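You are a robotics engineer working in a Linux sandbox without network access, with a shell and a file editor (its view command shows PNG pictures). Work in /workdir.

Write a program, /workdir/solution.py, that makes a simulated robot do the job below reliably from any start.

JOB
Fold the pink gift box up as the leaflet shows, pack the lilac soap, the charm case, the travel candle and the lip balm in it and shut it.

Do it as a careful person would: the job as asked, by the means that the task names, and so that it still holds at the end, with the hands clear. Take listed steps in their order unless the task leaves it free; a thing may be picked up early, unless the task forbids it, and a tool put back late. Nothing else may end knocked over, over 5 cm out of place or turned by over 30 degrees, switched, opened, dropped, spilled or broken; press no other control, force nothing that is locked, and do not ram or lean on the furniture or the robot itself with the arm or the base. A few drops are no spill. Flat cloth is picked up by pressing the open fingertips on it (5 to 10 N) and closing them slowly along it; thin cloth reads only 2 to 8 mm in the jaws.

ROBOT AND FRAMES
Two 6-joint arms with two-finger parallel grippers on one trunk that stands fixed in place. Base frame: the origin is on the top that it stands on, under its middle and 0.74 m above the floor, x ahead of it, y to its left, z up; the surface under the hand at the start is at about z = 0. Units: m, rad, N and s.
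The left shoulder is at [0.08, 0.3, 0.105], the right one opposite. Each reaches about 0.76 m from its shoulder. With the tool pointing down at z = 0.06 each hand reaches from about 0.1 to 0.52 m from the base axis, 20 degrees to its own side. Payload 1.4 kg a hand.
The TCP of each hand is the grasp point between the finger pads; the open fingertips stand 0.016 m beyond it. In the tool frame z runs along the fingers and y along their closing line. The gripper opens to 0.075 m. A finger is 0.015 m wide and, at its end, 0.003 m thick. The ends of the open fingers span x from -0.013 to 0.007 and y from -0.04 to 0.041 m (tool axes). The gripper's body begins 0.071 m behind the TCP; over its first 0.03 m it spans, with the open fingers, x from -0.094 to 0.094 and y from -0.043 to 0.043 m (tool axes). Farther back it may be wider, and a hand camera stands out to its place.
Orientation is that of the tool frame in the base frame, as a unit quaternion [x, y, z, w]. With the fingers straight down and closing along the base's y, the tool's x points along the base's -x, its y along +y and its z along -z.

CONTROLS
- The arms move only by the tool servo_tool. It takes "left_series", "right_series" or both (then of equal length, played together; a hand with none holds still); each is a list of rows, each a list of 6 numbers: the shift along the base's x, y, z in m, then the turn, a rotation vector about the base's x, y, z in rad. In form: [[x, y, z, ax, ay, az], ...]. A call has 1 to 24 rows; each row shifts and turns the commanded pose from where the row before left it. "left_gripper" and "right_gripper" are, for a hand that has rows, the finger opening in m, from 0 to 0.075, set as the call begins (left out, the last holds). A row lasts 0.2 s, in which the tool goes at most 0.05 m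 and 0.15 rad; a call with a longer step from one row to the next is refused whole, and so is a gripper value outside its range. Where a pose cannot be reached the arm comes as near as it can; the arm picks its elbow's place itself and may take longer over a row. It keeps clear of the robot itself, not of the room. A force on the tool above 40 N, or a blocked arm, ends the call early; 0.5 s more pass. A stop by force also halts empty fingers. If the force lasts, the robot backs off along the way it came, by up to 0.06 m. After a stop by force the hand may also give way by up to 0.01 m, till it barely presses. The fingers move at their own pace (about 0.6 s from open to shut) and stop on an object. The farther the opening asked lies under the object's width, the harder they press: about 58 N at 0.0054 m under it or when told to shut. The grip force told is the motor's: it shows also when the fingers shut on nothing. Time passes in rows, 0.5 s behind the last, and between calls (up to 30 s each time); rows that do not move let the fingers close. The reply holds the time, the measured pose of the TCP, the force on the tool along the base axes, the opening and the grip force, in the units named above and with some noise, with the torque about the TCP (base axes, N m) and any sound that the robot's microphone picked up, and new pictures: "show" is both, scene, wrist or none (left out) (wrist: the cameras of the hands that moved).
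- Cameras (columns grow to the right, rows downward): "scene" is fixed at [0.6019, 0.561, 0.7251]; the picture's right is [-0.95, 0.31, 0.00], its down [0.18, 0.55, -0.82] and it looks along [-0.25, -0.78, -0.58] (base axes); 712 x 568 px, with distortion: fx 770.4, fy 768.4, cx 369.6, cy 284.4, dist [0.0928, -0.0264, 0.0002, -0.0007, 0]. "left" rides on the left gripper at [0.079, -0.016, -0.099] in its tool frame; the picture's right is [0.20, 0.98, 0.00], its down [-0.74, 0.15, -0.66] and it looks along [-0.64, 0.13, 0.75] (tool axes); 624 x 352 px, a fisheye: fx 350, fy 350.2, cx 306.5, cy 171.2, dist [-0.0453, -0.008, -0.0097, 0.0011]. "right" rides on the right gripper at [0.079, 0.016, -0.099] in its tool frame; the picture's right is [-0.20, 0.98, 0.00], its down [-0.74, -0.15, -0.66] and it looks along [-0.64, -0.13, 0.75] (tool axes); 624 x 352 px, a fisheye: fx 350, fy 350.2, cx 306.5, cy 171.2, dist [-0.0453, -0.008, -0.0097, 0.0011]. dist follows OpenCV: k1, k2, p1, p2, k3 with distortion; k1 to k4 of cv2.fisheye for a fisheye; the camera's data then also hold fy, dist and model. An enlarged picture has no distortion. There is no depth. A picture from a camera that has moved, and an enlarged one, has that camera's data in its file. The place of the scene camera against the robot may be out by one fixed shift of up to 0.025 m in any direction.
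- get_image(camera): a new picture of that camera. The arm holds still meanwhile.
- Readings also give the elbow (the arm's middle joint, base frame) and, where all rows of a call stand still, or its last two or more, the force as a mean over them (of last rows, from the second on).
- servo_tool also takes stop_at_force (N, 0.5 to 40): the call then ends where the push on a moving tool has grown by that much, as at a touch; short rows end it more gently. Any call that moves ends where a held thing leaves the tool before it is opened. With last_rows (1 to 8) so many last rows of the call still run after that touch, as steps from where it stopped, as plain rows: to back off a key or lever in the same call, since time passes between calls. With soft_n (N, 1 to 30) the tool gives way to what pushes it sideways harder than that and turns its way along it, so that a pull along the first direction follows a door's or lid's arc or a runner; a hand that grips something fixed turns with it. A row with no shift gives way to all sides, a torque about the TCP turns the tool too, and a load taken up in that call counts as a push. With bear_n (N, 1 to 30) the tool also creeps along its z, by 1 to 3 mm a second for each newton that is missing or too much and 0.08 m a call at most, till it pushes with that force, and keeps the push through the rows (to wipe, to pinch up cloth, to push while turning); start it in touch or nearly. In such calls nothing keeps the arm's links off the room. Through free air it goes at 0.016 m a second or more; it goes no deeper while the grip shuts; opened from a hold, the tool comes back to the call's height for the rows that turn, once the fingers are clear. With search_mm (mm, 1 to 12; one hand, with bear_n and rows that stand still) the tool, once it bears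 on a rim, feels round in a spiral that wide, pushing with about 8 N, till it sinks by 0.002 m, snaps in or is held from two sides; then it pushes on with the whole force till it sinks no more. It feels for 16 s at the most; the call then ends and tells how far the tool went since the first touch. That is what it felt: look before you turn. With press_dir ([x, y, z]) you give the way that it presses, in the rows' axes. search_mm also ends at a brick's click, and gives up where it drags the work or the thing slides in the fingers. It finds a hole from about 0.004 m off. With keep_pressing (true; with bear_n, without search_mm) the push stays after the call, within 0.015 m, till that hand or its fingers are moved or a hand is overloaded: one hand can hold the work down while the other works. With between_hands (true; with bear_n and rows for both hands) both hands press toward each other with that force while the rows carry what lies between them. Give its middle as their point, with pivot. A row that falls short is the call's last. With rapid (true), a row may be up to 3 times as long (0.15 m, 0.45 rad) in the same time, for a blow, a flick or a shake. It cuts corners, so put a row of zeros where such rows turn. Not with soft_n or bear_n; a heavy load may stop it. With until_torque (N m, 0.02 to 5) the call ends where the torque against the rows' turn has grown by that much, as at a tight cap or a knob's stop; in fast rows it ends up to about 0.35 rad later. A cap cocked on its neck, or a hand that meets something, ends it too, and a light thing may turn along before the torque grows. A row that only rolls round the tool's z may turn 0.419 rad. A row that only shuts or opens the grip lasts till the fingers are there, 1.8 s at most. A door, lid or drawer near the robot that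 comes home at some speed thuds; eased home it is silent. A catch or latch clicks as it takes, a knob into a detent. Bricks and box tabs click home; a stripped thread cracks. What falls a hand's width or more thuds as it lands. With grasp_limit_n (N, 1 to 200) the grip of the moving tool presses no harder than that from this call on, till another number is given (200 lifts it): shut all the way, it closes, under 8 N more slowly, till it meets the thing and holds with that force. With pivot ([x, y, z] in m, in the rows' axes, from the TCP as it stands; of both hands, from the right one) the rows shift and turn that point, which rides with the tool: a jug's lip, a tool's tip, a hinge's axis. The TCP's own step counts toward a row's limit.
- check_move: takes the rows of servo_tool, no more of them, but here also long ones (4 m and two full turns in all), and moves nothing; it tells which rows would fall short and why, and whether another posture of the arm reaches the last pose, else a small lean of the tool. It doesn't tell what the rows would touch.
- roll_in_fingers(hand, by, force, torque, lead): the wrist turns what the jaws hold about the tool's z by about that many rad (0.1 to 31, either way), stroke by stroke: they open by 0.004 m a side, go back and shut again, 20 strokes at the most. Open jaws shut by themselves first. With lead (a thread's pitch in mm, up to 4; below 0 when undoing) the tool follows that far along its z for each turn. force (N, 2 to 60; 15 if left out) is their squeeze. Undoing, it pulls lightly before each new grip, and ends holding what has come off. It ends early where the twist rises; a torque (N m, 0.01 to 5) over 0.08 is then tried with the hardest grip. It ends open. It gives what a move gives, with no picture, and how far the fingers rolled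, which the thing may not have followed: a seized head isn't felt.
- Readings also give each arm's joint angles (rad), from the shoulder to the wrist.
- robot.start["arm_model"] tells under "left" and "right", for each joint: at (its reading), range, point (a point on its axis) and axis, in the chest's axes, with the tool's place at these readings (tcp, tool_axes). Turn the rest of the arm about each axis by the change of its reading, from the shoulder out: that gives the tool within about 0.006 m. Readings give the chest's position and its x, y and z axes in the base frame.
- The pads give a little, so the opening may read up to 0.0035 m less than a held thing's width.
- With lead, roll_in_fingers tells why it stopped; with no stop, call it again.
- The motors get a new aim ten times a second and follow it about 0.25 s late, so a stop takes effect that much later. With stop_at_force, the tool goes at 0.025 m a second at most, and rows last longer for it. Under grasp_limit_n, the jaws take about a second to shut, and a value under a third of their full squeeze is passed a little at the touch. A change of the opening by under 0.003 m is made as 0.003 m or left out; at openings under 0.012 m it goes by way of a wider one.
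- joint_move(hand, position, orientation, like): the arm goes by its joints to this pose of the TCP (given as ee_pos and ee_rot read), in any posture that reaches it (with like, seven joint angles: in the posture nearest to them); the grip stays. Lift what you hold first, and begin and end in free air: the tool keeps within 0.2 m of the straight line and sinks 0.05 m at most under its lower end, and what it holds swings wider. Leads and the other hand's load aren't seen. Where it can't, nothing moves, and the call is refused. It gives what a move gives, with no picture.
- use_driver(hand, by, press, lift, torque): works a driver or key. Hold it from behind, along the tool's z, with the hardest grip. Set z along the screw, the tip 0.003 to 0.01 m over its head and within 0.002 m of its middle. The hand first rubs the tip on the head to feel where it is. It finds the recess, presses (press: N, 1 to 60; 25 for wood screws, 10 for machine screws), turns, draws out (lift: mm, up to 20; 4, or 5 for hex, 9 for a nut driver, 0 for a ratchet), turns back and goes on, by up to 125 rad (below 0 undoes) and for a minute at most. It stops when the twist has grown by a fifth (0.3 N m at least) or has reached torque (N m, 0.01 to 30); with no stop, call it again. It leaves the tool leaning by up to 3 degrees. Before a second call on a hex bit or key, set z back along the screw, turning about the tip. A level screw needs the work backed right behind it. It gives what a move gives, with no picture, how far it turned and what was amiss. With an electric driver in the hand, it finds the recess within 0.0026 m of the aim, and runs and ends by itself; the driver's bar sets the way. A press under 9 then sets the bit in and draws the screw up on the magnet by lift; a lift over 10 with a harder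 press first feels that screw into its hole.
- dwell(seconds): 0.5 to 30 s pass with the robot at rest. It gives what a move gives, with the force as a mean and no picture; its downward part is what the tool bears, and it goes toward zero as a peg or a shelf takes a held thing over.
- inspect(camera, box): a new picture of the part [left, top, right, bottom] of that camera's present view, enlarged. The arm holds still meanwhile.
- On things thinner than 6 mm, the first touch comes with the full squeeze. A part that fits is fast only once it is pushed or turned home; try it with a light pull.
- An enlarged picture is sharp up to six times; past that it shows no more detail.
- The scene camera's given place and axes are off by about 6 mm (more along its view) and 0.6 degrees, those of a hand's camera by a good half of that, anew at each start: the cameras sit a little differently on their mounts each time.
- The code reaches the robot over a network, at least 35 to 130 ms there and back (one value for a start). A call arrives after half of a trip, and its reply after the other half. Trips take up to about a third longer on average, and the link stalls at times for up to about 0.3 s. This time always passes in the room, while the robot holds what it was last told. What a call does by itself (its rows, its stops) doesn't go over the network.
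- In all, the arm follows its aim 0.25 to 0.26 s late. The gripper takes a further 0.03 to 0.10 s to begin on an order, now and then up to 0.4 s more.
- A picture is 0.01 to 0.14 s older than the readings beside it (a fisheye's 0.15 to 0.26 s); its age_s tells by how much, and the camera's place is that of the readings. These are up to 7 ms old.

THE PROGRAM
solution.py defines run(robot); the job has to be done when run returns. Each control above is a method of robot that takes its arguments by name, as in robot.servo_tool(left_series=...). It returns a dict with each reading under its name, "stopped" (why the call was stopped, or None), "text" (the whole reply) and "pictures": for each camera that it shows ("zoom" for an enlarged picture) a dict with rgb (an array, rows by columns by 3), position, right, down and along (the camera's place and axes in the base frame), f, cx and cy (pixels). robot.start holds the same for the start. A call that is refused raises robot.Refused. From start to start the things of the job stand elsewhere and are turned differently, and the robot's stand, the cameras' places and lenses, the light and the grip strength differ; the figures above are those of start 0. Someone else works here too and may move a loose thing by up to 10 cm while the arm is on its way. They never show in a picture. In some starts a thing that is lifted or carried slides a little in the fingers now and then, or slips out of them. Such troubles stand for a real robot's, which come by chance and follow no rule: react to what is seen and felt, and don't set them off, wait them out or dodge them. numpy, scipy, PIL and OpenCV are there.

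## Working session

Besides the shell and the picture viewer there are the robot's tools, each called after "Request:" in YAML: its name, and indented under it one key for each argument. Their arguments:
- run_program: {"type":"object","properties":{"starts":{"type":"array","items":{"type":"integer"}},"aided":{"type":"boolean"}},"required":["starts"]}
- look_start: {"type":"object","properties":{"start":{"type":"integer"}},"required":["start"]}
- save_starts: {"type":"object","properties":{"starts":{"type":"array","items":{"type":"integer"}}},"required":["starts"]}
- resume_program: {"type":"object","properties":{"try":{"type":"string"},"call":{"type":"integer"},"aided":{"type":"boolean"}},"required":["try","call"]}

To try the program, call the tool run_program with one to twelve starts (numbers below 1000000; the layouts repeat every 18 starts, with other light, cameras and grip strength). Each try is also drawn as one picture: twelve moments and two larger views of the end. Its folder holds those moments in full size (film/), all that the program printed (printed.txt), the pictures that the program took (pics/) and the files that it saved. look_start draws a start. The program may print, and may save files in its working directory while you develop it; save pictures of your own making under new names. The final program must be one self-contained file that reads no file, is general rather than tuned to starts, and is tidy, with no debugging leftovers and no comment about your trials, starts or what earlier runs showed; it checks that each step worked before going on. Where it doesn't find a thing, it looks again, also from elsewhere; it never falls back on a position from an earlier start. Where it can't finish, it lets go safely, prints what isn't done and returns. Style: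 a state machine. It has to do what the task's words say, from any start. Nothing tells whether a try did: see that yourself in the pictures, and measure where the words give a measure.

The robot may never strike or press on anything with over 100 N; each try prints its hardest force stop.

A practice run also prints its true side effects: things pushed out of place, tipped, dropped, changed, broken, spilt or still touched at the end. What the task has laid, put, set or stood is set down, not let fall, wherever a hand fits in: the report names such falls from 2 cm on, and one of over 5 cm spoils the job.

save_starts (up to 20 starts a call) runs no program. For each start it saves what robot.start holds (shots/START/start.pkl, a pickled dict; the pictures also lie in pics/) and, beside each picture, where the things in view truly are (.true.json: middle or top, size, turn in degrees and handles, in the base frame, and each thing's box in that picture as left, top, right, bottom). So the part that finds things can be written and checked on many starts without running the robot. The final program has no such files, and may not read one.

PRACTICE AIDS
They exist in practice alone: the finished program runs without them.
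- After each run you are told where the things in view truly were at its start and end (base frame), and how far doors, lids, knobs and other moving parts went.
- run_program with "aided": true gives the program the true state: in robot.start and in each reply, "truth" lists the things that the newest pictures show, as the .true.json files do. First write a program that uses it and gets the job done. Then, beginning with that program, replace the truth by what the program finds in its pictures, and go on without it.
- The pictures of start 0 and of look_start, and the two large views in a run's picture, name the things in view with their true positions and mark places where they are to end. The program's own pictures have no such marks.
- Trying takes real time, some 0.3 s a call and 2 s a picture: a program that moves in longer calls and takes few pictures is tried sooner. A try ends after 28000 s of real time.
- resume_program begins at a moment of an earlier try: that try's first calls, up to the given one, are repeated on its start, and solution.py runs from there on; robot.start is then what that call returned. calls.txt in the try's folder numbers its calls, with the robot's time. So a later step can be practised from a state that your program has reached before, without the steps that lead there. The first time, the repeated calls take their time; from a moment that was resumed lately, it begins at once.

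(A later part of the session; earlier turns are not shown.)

View /workdir/tmp/a.png

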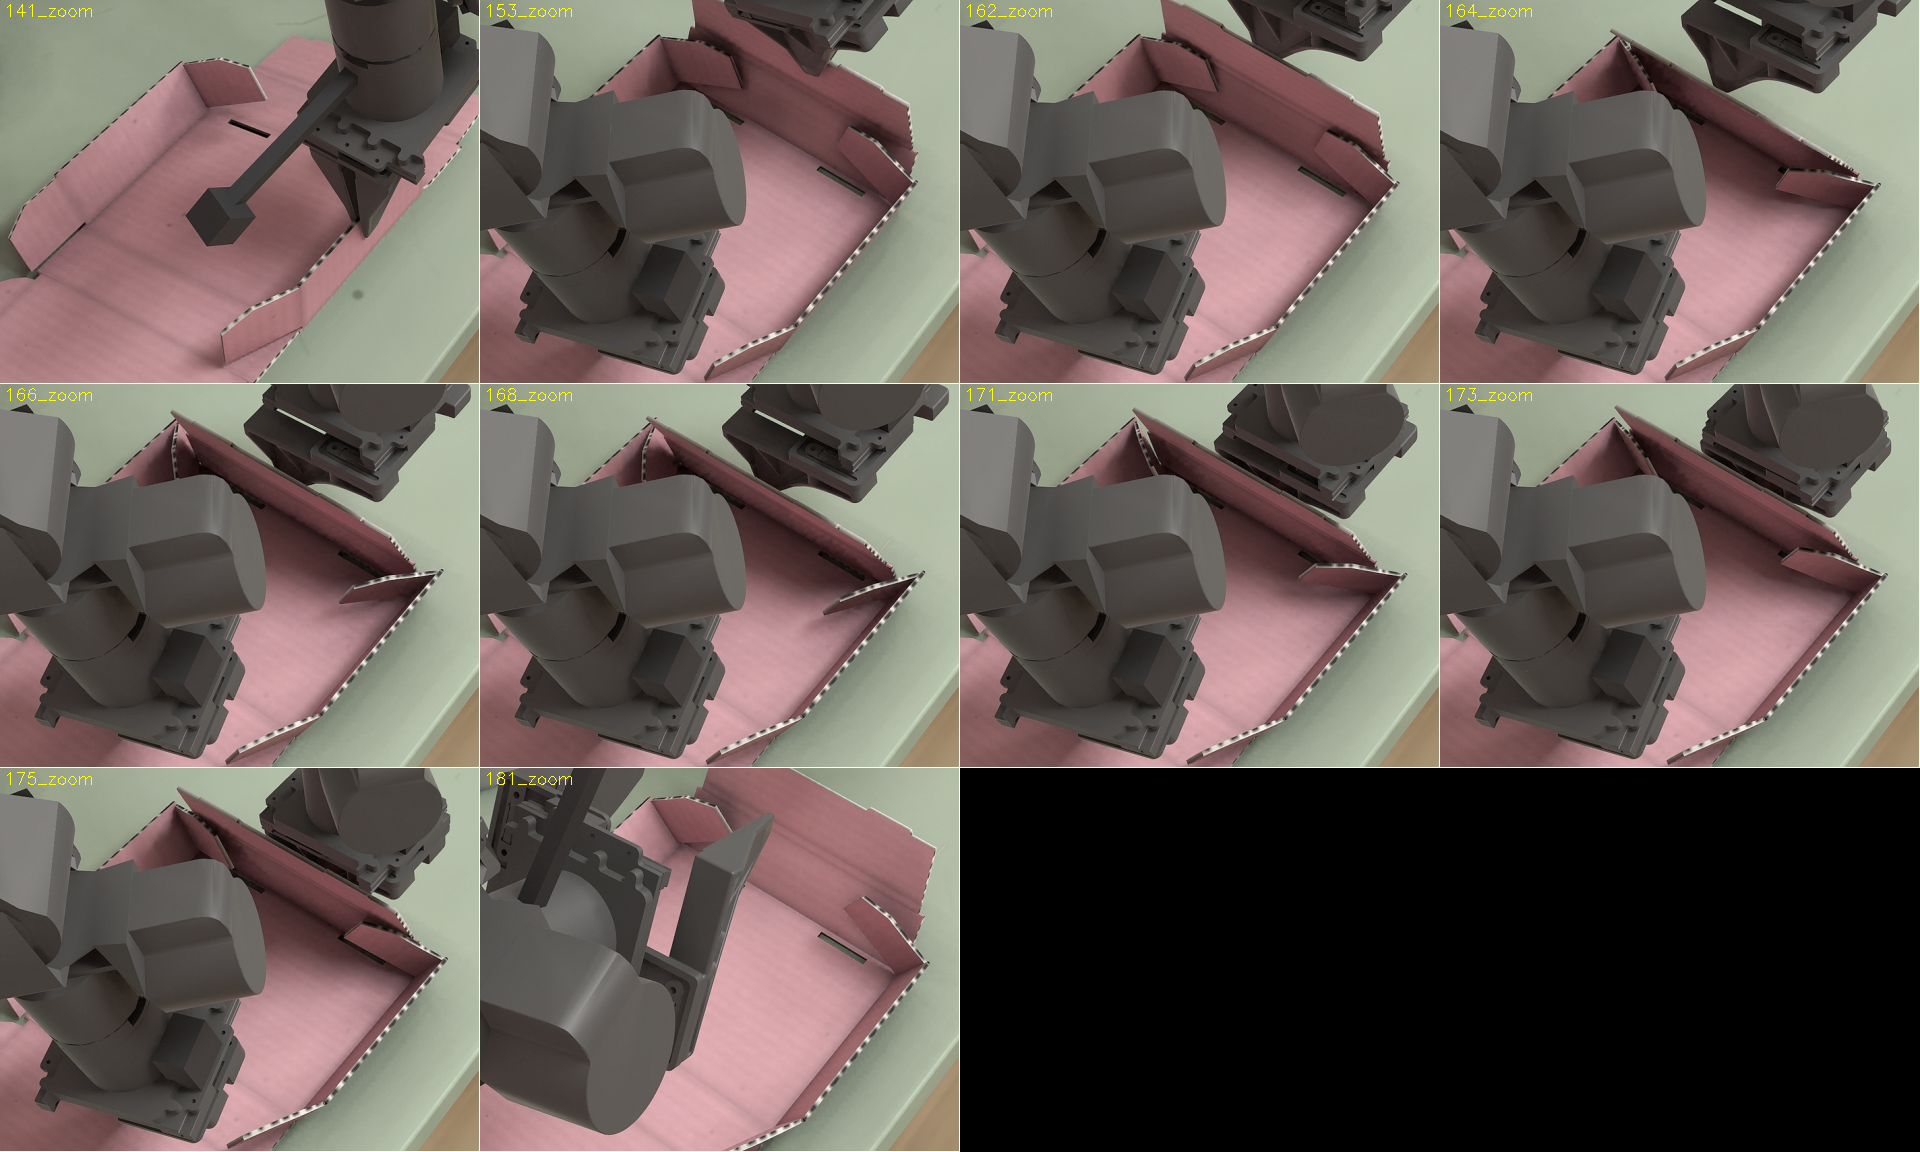

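```bash
cd /workdir && wc -l src/*.py
```

```text
  140 src/a_geom.py
  135 src/b_box.py
  109 src/c_view.py
   97 src/d_track.py
  109 src/f_arms.py
  137 src/g_bench.py
  142 src/h_job.py
  121 src/x_base.py
   25 src/y_truth.py
   65 src/z_dev.py
 1080 total
```

```bash
cd /workdir && cat src/a_geom.py src/b_box.py
```

```text
"""Folds the pink gift box, packs the four gifts into it and shuts it."""
import cv2
import numpy as np
from scipy.spatial.transform import Rotation

# ---------------------------------------------------------------- geometry
# Poses are 4 x 4 matrices. Angles are in degrees, except for the arms' joints.

rad, deg, norm, invert = np.radians, np.degrees, np.linalg.norm, np.linalg.inv
X, Y, Z = np.eye(3)
ORIGIN = np.zeros(3)


class Trouble(Exception):
    """A step did not go as intended."""


def vec(*values):
    return np.array(values, float)


def unit(v):
    return v / norm(v)


def wrap(angle):
    return (angle + 180.0) % 360.0 - 180.0


def bearing(v):
    return deg(np.arctan2(v[1], v[0]))


def turn(vector):
    return cv2.Rodrigues(np.asarray(vector, float))[0]


def about(axis, angle):
    return turn(axis * rad(angle))


def pose(position, axes=np.eye(3)):
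    matrix = np.eye(4)
    matrix[:3, :3], matrix[:3, 3] = axes, position
    return matrix


def apply(matrix, points):
    return points @ matrix[:3, :3].T + matrix[:3, 3]


def motion(six, centre):
    """The pose change for a shift and a rotation vector about a centre."""
    axes = turn(six[3:])
    return pose(centre - axes @ centre + six[:3], axes)


def twists(axes, centre):
    """Shifts along three axes and turns about them at a centre, as columns about the origin."""
    return np.block([[axes, np.cross(centre, axes.T).T], [np.zeros((3, 3)), axes]])


def difference(a, b):
    """The shift and rotation vector that lead from pose a to pose b."""
    return np.r_[b[:3, 3] - a[:3, 3], Rotation.from_matrix(b[:3, :3] @ a[:3, :3].T).as_rotvec()]


def blend(a, b, share):
    return motion(share * difference(a, b), a[:3, 3]) @ a


def shares(amount):
    """Even fractions up to 1, as many as the amount rounded up."""
    count = max(1, int(np.ceil(amount)))
    return np.arange(1, count + 1) / count


def tool_axes(along, camera_side, lean=0.0):
    """Fingers along one direction, the camera toward another, the hand leaning toward it."""
    z = unit(along)
    x = unit(camera_side - z * (z @ camera_side))
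    return np.stack([x, np.cross(z, x), z], 1) @ about(Y, -lean)


# ---------------------------------------------------------------- arm model

HANDS = {"left": 1, "right": -1}
OTHER = {"left": "right", "right": "left"}
JOINT_LOW = vec(-2.58, -1.536, 0.035, -1.536, -1.536, -2.059)
JOINT_HIGH = vec(2.58, 2.059, 3.054, 1.536, 1.536, 2.059)
JOINT_STIFFNESS = vec(80, 80, 80, 10, 10, 10)
FLANGE = np.array([[0, 0, 1], [0, 1, 0], [-1, 0, 0.0]])
HAND_CAMERA = vec(0.079, 0, -0.099)
TIP = 0.016
OPEN = 0.075


def shoulder(hand):
    return vec(0.06, 0.3 * HANDS[hand], 0.105)


def forward(hand, q):
    """The tool's pose for six joint angles, and the joints' twists about the origin."""
    links = [(Z, (0.02, 0, 0)), (Y, (0, 0, 0.264)), (Y, (0.245, 0, 0.06)),
             (Y, (0.074, 0, 0)), (Z, (0, 0, 0)), (X, (0.1663, 0, -0.044))]
    point, axes, joints = shoulder(hand), np.eye(3), []
    for (axis, link), angle in zip(links, q - vec(0, 0, np.pi / 2, 0, 0, 0)):
        joints.append((point, axes @ axis))
        axes = axes @ turn(axis * angle)
        point = point + axes @ link
    points, spins = (np.array(a) for a in zip(*joints))
    return pose(point, axes @ FLANGE), np.hstack([np.cross(points, spins), spins]).T


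def inverse(hand, tool):
    """Joint angles for a tool pose; beyond the arm's length the elbow comes out straight."""
    wrist = apply(tool, vec(-0.044, 0, -0.1663)) - shoulder(hand)
    swing = np.arctan2(wrist[1], wrist[0])
    m = turn(-swing * Z) @ tool[:3, :3] @ FLANGE.T
    pitch = (np.arctan2(-m[2, 0], m[0, 0]) + 1.5) % (2 * np.pi) - 1.5
    r = np.hypot(wrist[0], wrist[1]) - 0.02 - 0.074 * np.cos(pitch)
    z = wrist[2] + 0.074 * np.sin(pitch)
    upper, fore = 0.264, np.hypot(0.245, 0.06)
    bend = np.arccos(np.clip((r * r + z * z - upper**2 - fore**2) / (2 * upper * fore), -1, 1))
    lift = np.arctan2(r, z) - np.arctan2(fore * np.sin(bend), upper + fore * np.cos(bend))
    elbow = bend + np.arctan2(0.06, 0.245)
    return vec(swing, lift, elbow, pitch - lift - elbow + np.pi / 2,
               np.arcsin(np.clip(m[1, 0], -1, 1)), np.arctan2(-m[1, 2], m[1, 1]))


def slack(q):
    """How far the joints are from their ends and from a straight elbow."""
    return min(np.min(q - JOINT_LOW), np.min(JOINT_HIGH - q), q[2] - 0.5)


def fingertip(point, axes, offset=0.0):
    """The tool pose that has a fingertip, so far along the closing line, at a point."""
    return pose(point - axes @ vec(0, offset, TIP), axes)


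# ---------------------------------------------------------------- box model
# Box frame: origin in the middle of the base, x toward the front wall, z up.
# "+" and "-" name the panels on its +y and -y side. Outlines are in mm, flat.

CARD = 0.003
TAG = {1: "+", -1: "-"}


class Panel:
    """A convex piece of card that hinges on its parent; `cuts` are its free edges."""

    def __init__(self, parent, hinge, outward, outline, cuts):
        self.parent = parent
        self.hinge = vec(*hinge, 0) / 1000
        self.outward = vec(*outward, 0)
        self.axis = np.cross(self.outward, Z)
        self.outline = np.array([(u, v, 0) for u, v in outline]) / 1000
        steps = np.roll(self.outline, -1, 0) - self.outline
        self.normals = np.cross(steps, Z) / norm(steps, axis=1)[:, None]
        self.normals *= np.sign(self.normals[0] @ (self.outline[0] - self.outline.mean(0)))
        self.bounds = np.sum(self.outline * self.normals, 1)
        self.rim = np.reshape([(self.outline[i] + steps[i] * share, self.normals[i])
                               for i in cuts for share in shares(norm(steps[i]) / 0.005)[:-1]],
                              (-1, 2, 3))


def across(near, far, near_half, far_half):
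    return [(near, -near_half), (near, near_half), (far, far_half), (far, -far_half)]


def make_panels():
    panels = {
        "base": Panel(None, (0, 0), (1, 0), across(-66.6, 66.7, 91.5, 91.5), []),
        "front": Panel("base", (66.7, 0), (1, 0), across(66.7, 109.7, 92, 92), [1, 3]),
        "top": Panel("front", (109.7, 0), (1, 0), across(109.7, 116.4, 88, 88), []),
        "inner": Panel("top", (116.4, 0), (1, 0), across(116.4, 156.6, 88.4, 85.4), [1, 2, 3]),
        "back": Panel("base", (-66.6, 0), (-1, 0), across(-66.6, -109.3, 91, 91), [1, 3]),
        "lid": Panel("back", (-109.3, 0), (-1, 0), across(-109.3, -232.3, 87, 87), []),
        "tuck": Panel("lid", (-232.3, 0), (-1, 0), across(-232.3, -267, 82, 70), [1, 2, 3]),
    }
    for s, tag in TAG.items():
        shapes = {
            "side": ("base", (0, 91.5), (0, 1),
                     [(-63.2, 91.5), (63.2, 91.5), (63.2, 134.7), (-63.2, 134.7)], [2]),
            "front ear": ("side" + tag, (63.2, 113.8), (1, 0),
                          [(63.2, 132.7), (63.2, 94.4), (117.8, 94.4), (117.8, 123), (98, 132.7)],
                          [1, 2, 3, 4]),
            "back ear": ("side" + tag, (-63.2, 113.8), (-1, 0),
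                         [(-63.2, 132.7), (-63.2, 94), (-112, 94), (-112, 123), (-95, 132.7)],
                         [1, 2, 3, 4]),
            "wing": ("lid", (-171.4, 86.7), (0, 1),
                     [(-227, 87), (-115, 87), (-119, 96), (-129, 106), (-141, 115),
                      (-155, 121.2), (-213, 121.2)], [1, 2, 3, 4, 5, 6]),
        }
        for name, (parent, hinge, outward, outline, cuts) in shapes.items():
            panels[name + tag] = Panel(parent, (hinge[0], s * hinge[1]),
                                       (outward[0], s * outward[1]),
                                       [(u, s * v) for u, v in outline], cuts)
    return panels


def hangs_on(name, crease):
    return name is not None and (name == crease or hangs_on(PANELS[name].parent, crease))


PANELS = make_panels()
CREASES = list(PANELS)[1:]
RIM_HANGS = np.array([[hangs_on(name, crease) for crease in CREASES]
                      for name, panel in PANELS.items() for _ in panel.rim])


def lying(x, y, heading):
    return pose((x, y, CARD / 2), about(Z, heading))


class Box:
    """The pose of the box, the angle of each crease, and the frames of its panels."""

    def __init__(self, place, angles=()):
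        self.place, self.centre, self.heading = place, place[:3, 3], bearing(place[:, 0])
        self.angles = {**dict.fromkeys(CREASES, 0.0), **dict(angles)}
        self.frames = {"base": place}
        for name in CREASES:
            panel = PANELS[name]
            fold = motion(np.r_[ORIGIN, panel.axis * rad(self.angles[name])], panel.hinge)
            self.frames[name] = self.frames[panel.parent] @ fold

    def folded(self, angles):
        return Box(self.place, {**self.angles, **angles})

    def placed(self, place):
        return Box(place, self.angles)

    def raised(self, height):
        return self.placed(pose(height * Z) @ self.place)

    def stages(self, goal):
        """Small steps from this state to another."""
        change = {name: goal.angles[name] - self.angles[name] for name in CREASES}
        step = difference(self.place, goal.place)
        amount = max(norm(step[:3]) / 0.04, norm(step[3:]) / 0.14,
                     max(abs(a) for a in change.values()) / 8)
        return [Box(blend(self.place, goal.place, share),
                    {name: self.angles[name] + share * change[name] for name in CREASES})
                for share in shares(amount)]

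    def hinge(self, name):
        """A point on a crease, and its direction."""
        frame, panel = self.frames[name], PANELS[name]
        return apply(frame, panel.hinge), frame[:3, :3] @ panel.axis

    def corners(self):
        return np.concatenate([apply(self.frames[n], p.outline) for n, p in PANELS.items()])

    def rim(self):
        """Points on all cut edges, with the outward direction and the panel's normal at each."""
        parts = []
        for name, frame in self.frames.items():
            points, outward = np.moveaxis(PANELS[name].rim @ frame[:3, :3].T, 1, 0)
            parts.append([points + frame[:3, 3], outward, np.zeros_like(points) + frame[:3, 2]])
        return np.concatenate(parts, 1)

    def hides(self, eye, points):
        """Which of the points lie behind some panel as seen from the eye."""
        hidden = np.zeros(len(points), bool)
        for name, frame in self.frames.items():
            panel, back = PANELS[name], invert(frame)
            start, ends = apply(back, eye), apply(back, points)
            crossing = ends[:, 2] * np.sign(start[2]) < -CARD / 4
            share = start[2] / np.where(crossing, start[2] - ends[:, 2], 1.0)
            hits = start + share[:, None] * (ends - start)
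            hidden |= crossing & ((hits @ panel.normals.T - panel.bounds).max(1) < CARD / 2)
        return hidden
```

```bash
cd /workdir && cat src/f_arms.py src/g_bench.py
```

```text
# ---------------------------------------------------------------- arm motion

HAND_HULL = np.array([(0, -0.04, TIP), (0, 0.04, TIP), (-0.095, -0.05, -0.055),
                      (-0.095, 0.05, -0.055), (0.01, -0.06, -0.06), (0.01, 0.06, -0.06),
                      (0.1, 0, -0.08)])


class Arms:
    """Moves the arms along paths of joint readings, made from true poses."""

    def __init__(self, robot, tracker):
        self.robot, self.tracker = robot, tracker
        self.reply = robot.dwell(seconds=0.5)
        self.aim = {hand: self.joints(hand) for hand in HANDS}

    def joints(self, hand):
        axes = Rotation.from_quat(self.reply[hand + "_ee_rot"]).as_matrix()
        return inverse(hand, pose(self.reply[hand + "_ee_pos"], axes))

    def tool(self, hand):
        return self.tracker.tool(hand, self.joints(hand))

    def width(self, hand):
        return self.reply[hand + "_grip_width"]

    def ease(self, hand, *tools):
        """The least slack of the joints over these poses; below 0, one is out of reach."""
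        return min(slack(self.tracker.joints(hand, tool)) for tool in tools)

    def solve(self, hand, tool, force=ORIGIN):
        """Joint aims for a pose, set beyond it so that the soft joints push with a force."""
        q = self.tracker.joints(hand, tool)
        wrench = np.r_[force, np.cross(apply(tool, TIP * Z), force)]
        q = q + wrench @ forward(hand, q)[1] / JOINT_STIFFNESS
        if slack(q) < -0.03:
            raise Trouble(f"the {hand} hand cannot reach its goal")
        return np.clip(q, JOINT_LOW, JOINT_HIGH)

    def play(self, paths, grips=None, pace=0.03, rest=0):
        """Runs paths of joint aims, the hands in step, at `pace` metres a row at most."""
        count = max(len(path) for path in paths.values())
        rows = {hand: [] for hand in paths}
        for i in range(count):
            legs = {hand: (self.aim[hand], path[min(i, len(path) - 1)])
                    for hand, path in paths.items()}
            amount = max(self.rows_needed(hand, *leg, pace) for hand, leg in legs.items())
            for hand, (start, end) in legs.items():
                rows[hand] += self.steps(hand, start, end, amount).tolist()
                self.aim[hand] = end
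        orders = {hand + "_gripper": float(width) for hand, width in (grips or {}).items()}
        rows = {hand + "_series": part + [[0.0] * 6] * rest for hand, part in rows.items()}
        for i in range(0, max(len(part) for part in rows.values()), 24):
            self.reply = self.robot.servo_tool(
                **{key: part[i:i + 24] for key, part in rows.items()}, **orders)
            orders = {}
            if self.reply["stopped"] or "out of reach" in self.reply["text"]:
                self.aim.update({hand: self.joints(hand) for hand in paths})
                raise Trouble(self.reply["stopped"] or "an arm fell short of its path")

    @staticmethod
    def steps(hand, start, end, amount):
        tools = [forward(hand, start + share * (end - start))[0] for share in (0, *shares(amount))]
        return np.array([difference(a, b) for a, b in zip(tools, tools[1:])])

    def rows_needed(self, hand, start, end, pace):
        steps = self.steps(hand, start, end, np.abs(end - start).sum() / 0.15)
        return len(steps) * max(norm(steps[:, :3], axis=1).max() / pace,
                                norm(steps[:, 3:], axis=1).max() / 0.147)

    def line(self, hand, tool, force=ORIGIN):
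        """Joint aims along the straight way from where the tool is to a pose."""
        start = self.tool(hand)
        step = difference(start, tool)
        return [self.solve(hand, blend(start, tool, share), force * (share == 1))
                for share in shares(max(norm(step[:3]) / 0.055, norm(step[3:]) / 0.28))]

    def move(self, hand, tool, grip=None, force=ORIGIN, **options):
        self.play({hand: self.line(hand, tool, force)},
                  None if grip is None else {hand: grip}, **options)

    def grip(self, grips):
        self.play({hand: [self.aim[hand]] for hand in grips}, grips)

    def settle(self, goals):
        """Makes up for the joints' friction, so that the tools come to rest at their goals."""
        for _ in range(2):
            if all(norm(difference(self.tool(hand), tool)[:3]) < 0.002
                   for hand, tool in goals.items()):
                return
            aims = {hand: self.aim[hand] + np.clip(self.solve(hand, tool) - self.joints(hand),
                                                   -0.03, 0.03) for hand, tool in goals.items()}
            self.play({hand: [np.clip(q, JOINT_LOW, JOINT_HIGH)] for hand, q in aims.items()})

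    def route(self, hand, end, height):
        """Joint aims up, across and down to a posture, the hand keeping above a height."""
        start, path = self.joints(hand), []
        for share in (0, *shares(np.abs(end - start).max() / 0.42)):
            tool = self.tracker.tool(hand, start + share * (end - start))
            lack = max(0.0, height - apply(tool, HAND_HULL)[:, 2].min())
            if share or lack:
                q = self.tracker.joints(hand, pose(lack * Z) @ tool)
                path.append(np.clip(q, JOINT_LOW, JOINT_HIGH))
        return path + [end] * bool(lack)

    def travel(self, goals, grips=None, height=0.08, rest=0):
        self.play({hand: self.route(hand, self.solve(hand, tool), height)
                   for hand, tool in goals.items()}, grips, 0.048, rest)


# ---------------------------------------------------------------- handling the box

LOOKOUT = vec(-0.2, -0.03, 1.85, 1.15, -1.03, -1.7)
STAND_BY = vec(-0.05, 0.1, 1.65, 1.2, 0, 0)


def mirrored(hand, posture):
    return posture * vec(HANDS[hand], 1, 1, 1, HANDS[hand], HANDS[hand])


def edge_grip(name, radius, camera_side, offset, lean):
    """A grip across a flap's free edge: the flap, and the tool's pose on the flat blank."""
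    panel = PANELS[name]
    return name, pose(panel.hinge + radius * panel.outward + offset * camera_side,
                      tool_axes(-panel.outward, camera_side, lean))


def on(box, grip):
    return box.frames[grip[0]] @ grip[1]


class Bench:
    """Looking at the box, holding it down, gripping its flaps and moving them."""

    def __init__(self, robot):
        self.robot, self.tracker = robot, Tracker()
        self.arms = Arms(robot, self.tracker)
        self.grips, self.balance = {}, {}

    @property
    def box(self):
        return self.tracker.box

    def picture(self, camera):
        joints = self.arms.joints(camera) if camera in HANDS else None
        view = View(camera, self.robot.get_image(camera=camera)["pictures"][camera], joints,
                    self.balance.get(camera))
        self.balance[camera] = view.balance
        self.tracker.correct(view)
        return view

    def glance(self, hand):
        return self.tracker.fit(self.picture(hand))

    def pose_arms(self, hands, posture):
        self.arms.play({hand: self.arms.route(hand, mirrored(hand, posture), self.clearance())
                        for hand in hands}, dict.fromkeys(hands, OPEN), 0.048, rest=1)

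    def look(self, *hands):
        self.pose_arms(hands, LOOKOUT)
        for hand in hands:
            self.glance(hand)

    def clearance(self):
        return max(0.06, self.box.corners()[:, 2].max() + 0.025)

    def stand_by(self, hand):
        self.pose_arms([hand], STAND_BY)

    def pressing(self, hand, point):
        along = about(X, -12 * HANDS[hand]) @ -Z
        return fingertip(point * (1, 1, 0) + CARD * Z, tool_axes(along, about(Z, -15 * HANDS[hand]) @ -X, 10))

    def press(self, spots, force=6.0):
        """Sets the shut fingers on points of flat card and keeps them pressing."""
        tools = {hand: self.pressing(hand, point) for hand, point in spots.items()}
        self.arms.travel({hand: pose(0.02 * Z) @ tool for hand, tool in tools.items()},
                         dict.fromkeys(tools, 0), self.clearance())
        self.arms.play({hand: [self.arms.solve(hand, tool), self.arms.solve(hand, tool, -force * Z)]
                        for hand, tool in tools.items()}, pace=0.015)

    def rise(self, *hands, height=0.05, grip=None):
        """Takes the load off the hands and lifts them straight up."""
        self.arms.play({hand: [self.arms.joints(hand)]
                        + self.arms.line(hand, pose(height * Z) @ self.arms.tool(hand))
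                        for hand in hands}, grip and dict.fromkeys(hands, grip))

    def drag(self, spots, place, force=6.0):
        """Slides the blank to a place under fingertips that press on it."""
        self.press(spots, force)
        stages, paths = self.box.stages(self.box.placed(place)), {}
        for hand, spot in spots.items():
            points = [spot] + [apply(box.place @ invert(self.box.place), spot) for box in stages]
            paths[hand] = [self.arms.solve(hand, self.pressing(hand, end),
                                           force * (0.55 * (end - start) / (norm(end - start) + 1e-3) - Z))
                           for start, end in zip(points, points[1:])]
        self.arms.play(paths, pace=0.02)
        self.rise(*spots, height=0.03)
        self.tracker.expect(stages[-1], 0.02)

    def take(self, grips, shape, opening=0.044, run_in=0.04, sink=0.0):
        """Slides open jaws over the edges of low flaps, as they lie in `shape`."""
        tools = {hand: pose(-sink * Z) @ on(shape, grip) for hand, grip in grips.items()}
        ready = {hand: pose(run_in * shape.place[:3, :3] @ PANELS[grips[hand][0]].outward) @ tool
                 for hand, tool in tools.items()}
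        self.arms.travel(ready, dict.fromkeys(grips, opening), self.clearance())
        self.arms.settle(ready)
        self.arms.play({hand: self.arms.line(hand, tool) for hand, tool in tools.items()},
                       pace=0.02)

    def take_from_above(self, hand, grip, opening=0.04):
        """Grips an upright flap."""
        tool = on(self.box, grip)
        self.arms.travel({hand: tool @ pose(-0.05 * Z)}, {hand: opening}, self.clearance())
        self.arms.move(hand, tool, pace=0.02)
        self.clamp({hand: grip}, self.box)

    def clamp(self, grips, shape):
        """Shuts the jaws on flaps, and checks that there is card between them."""
        self.arms.play({hand: [self.arms.solve(hand, on(shape, grip))]
                        for hand, grip in grips.items()}, dict.fromkeys(grips, 0), rest=2)
        self.grips.update(grips)
        self.tracker.expect(shape)
        self.check_grips()

    def check_grips(self):
        for hand, (name, _) in self.grips.items():
            if self.arms.width(hand) < 0.001:
                raise Trouble(f"the {hand} hand does not hold the {name} panel")

    def guide(self, *goals, pace=0.03):
        """Takes the box through these states by the flaps that the hands hold."""
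        stages = [box for start, goal in zip((self.box, *goals), goals)
                  for box in start.stages(goal)]
        self.arms.play({hand: [self.arms.solve(hand, on(box, grip)) for box in stages]
                        for hand, grip in self.grips.items()}, pace=pace)
        self.tracker.expect(goals[-1])
        self.check_grips()

    def release(self, hand, opening=0.04):
        """Opens the jaws and draws them off the flap."""
        name, _ = self.grips.pop(hand)
        self.arms.grip({hand: opening})
        self.arms.move(hand, self.arms.tool(hand) @ pose(-0.04 * Z))
        self.tracker.expect(self.box, loose=[name])
```

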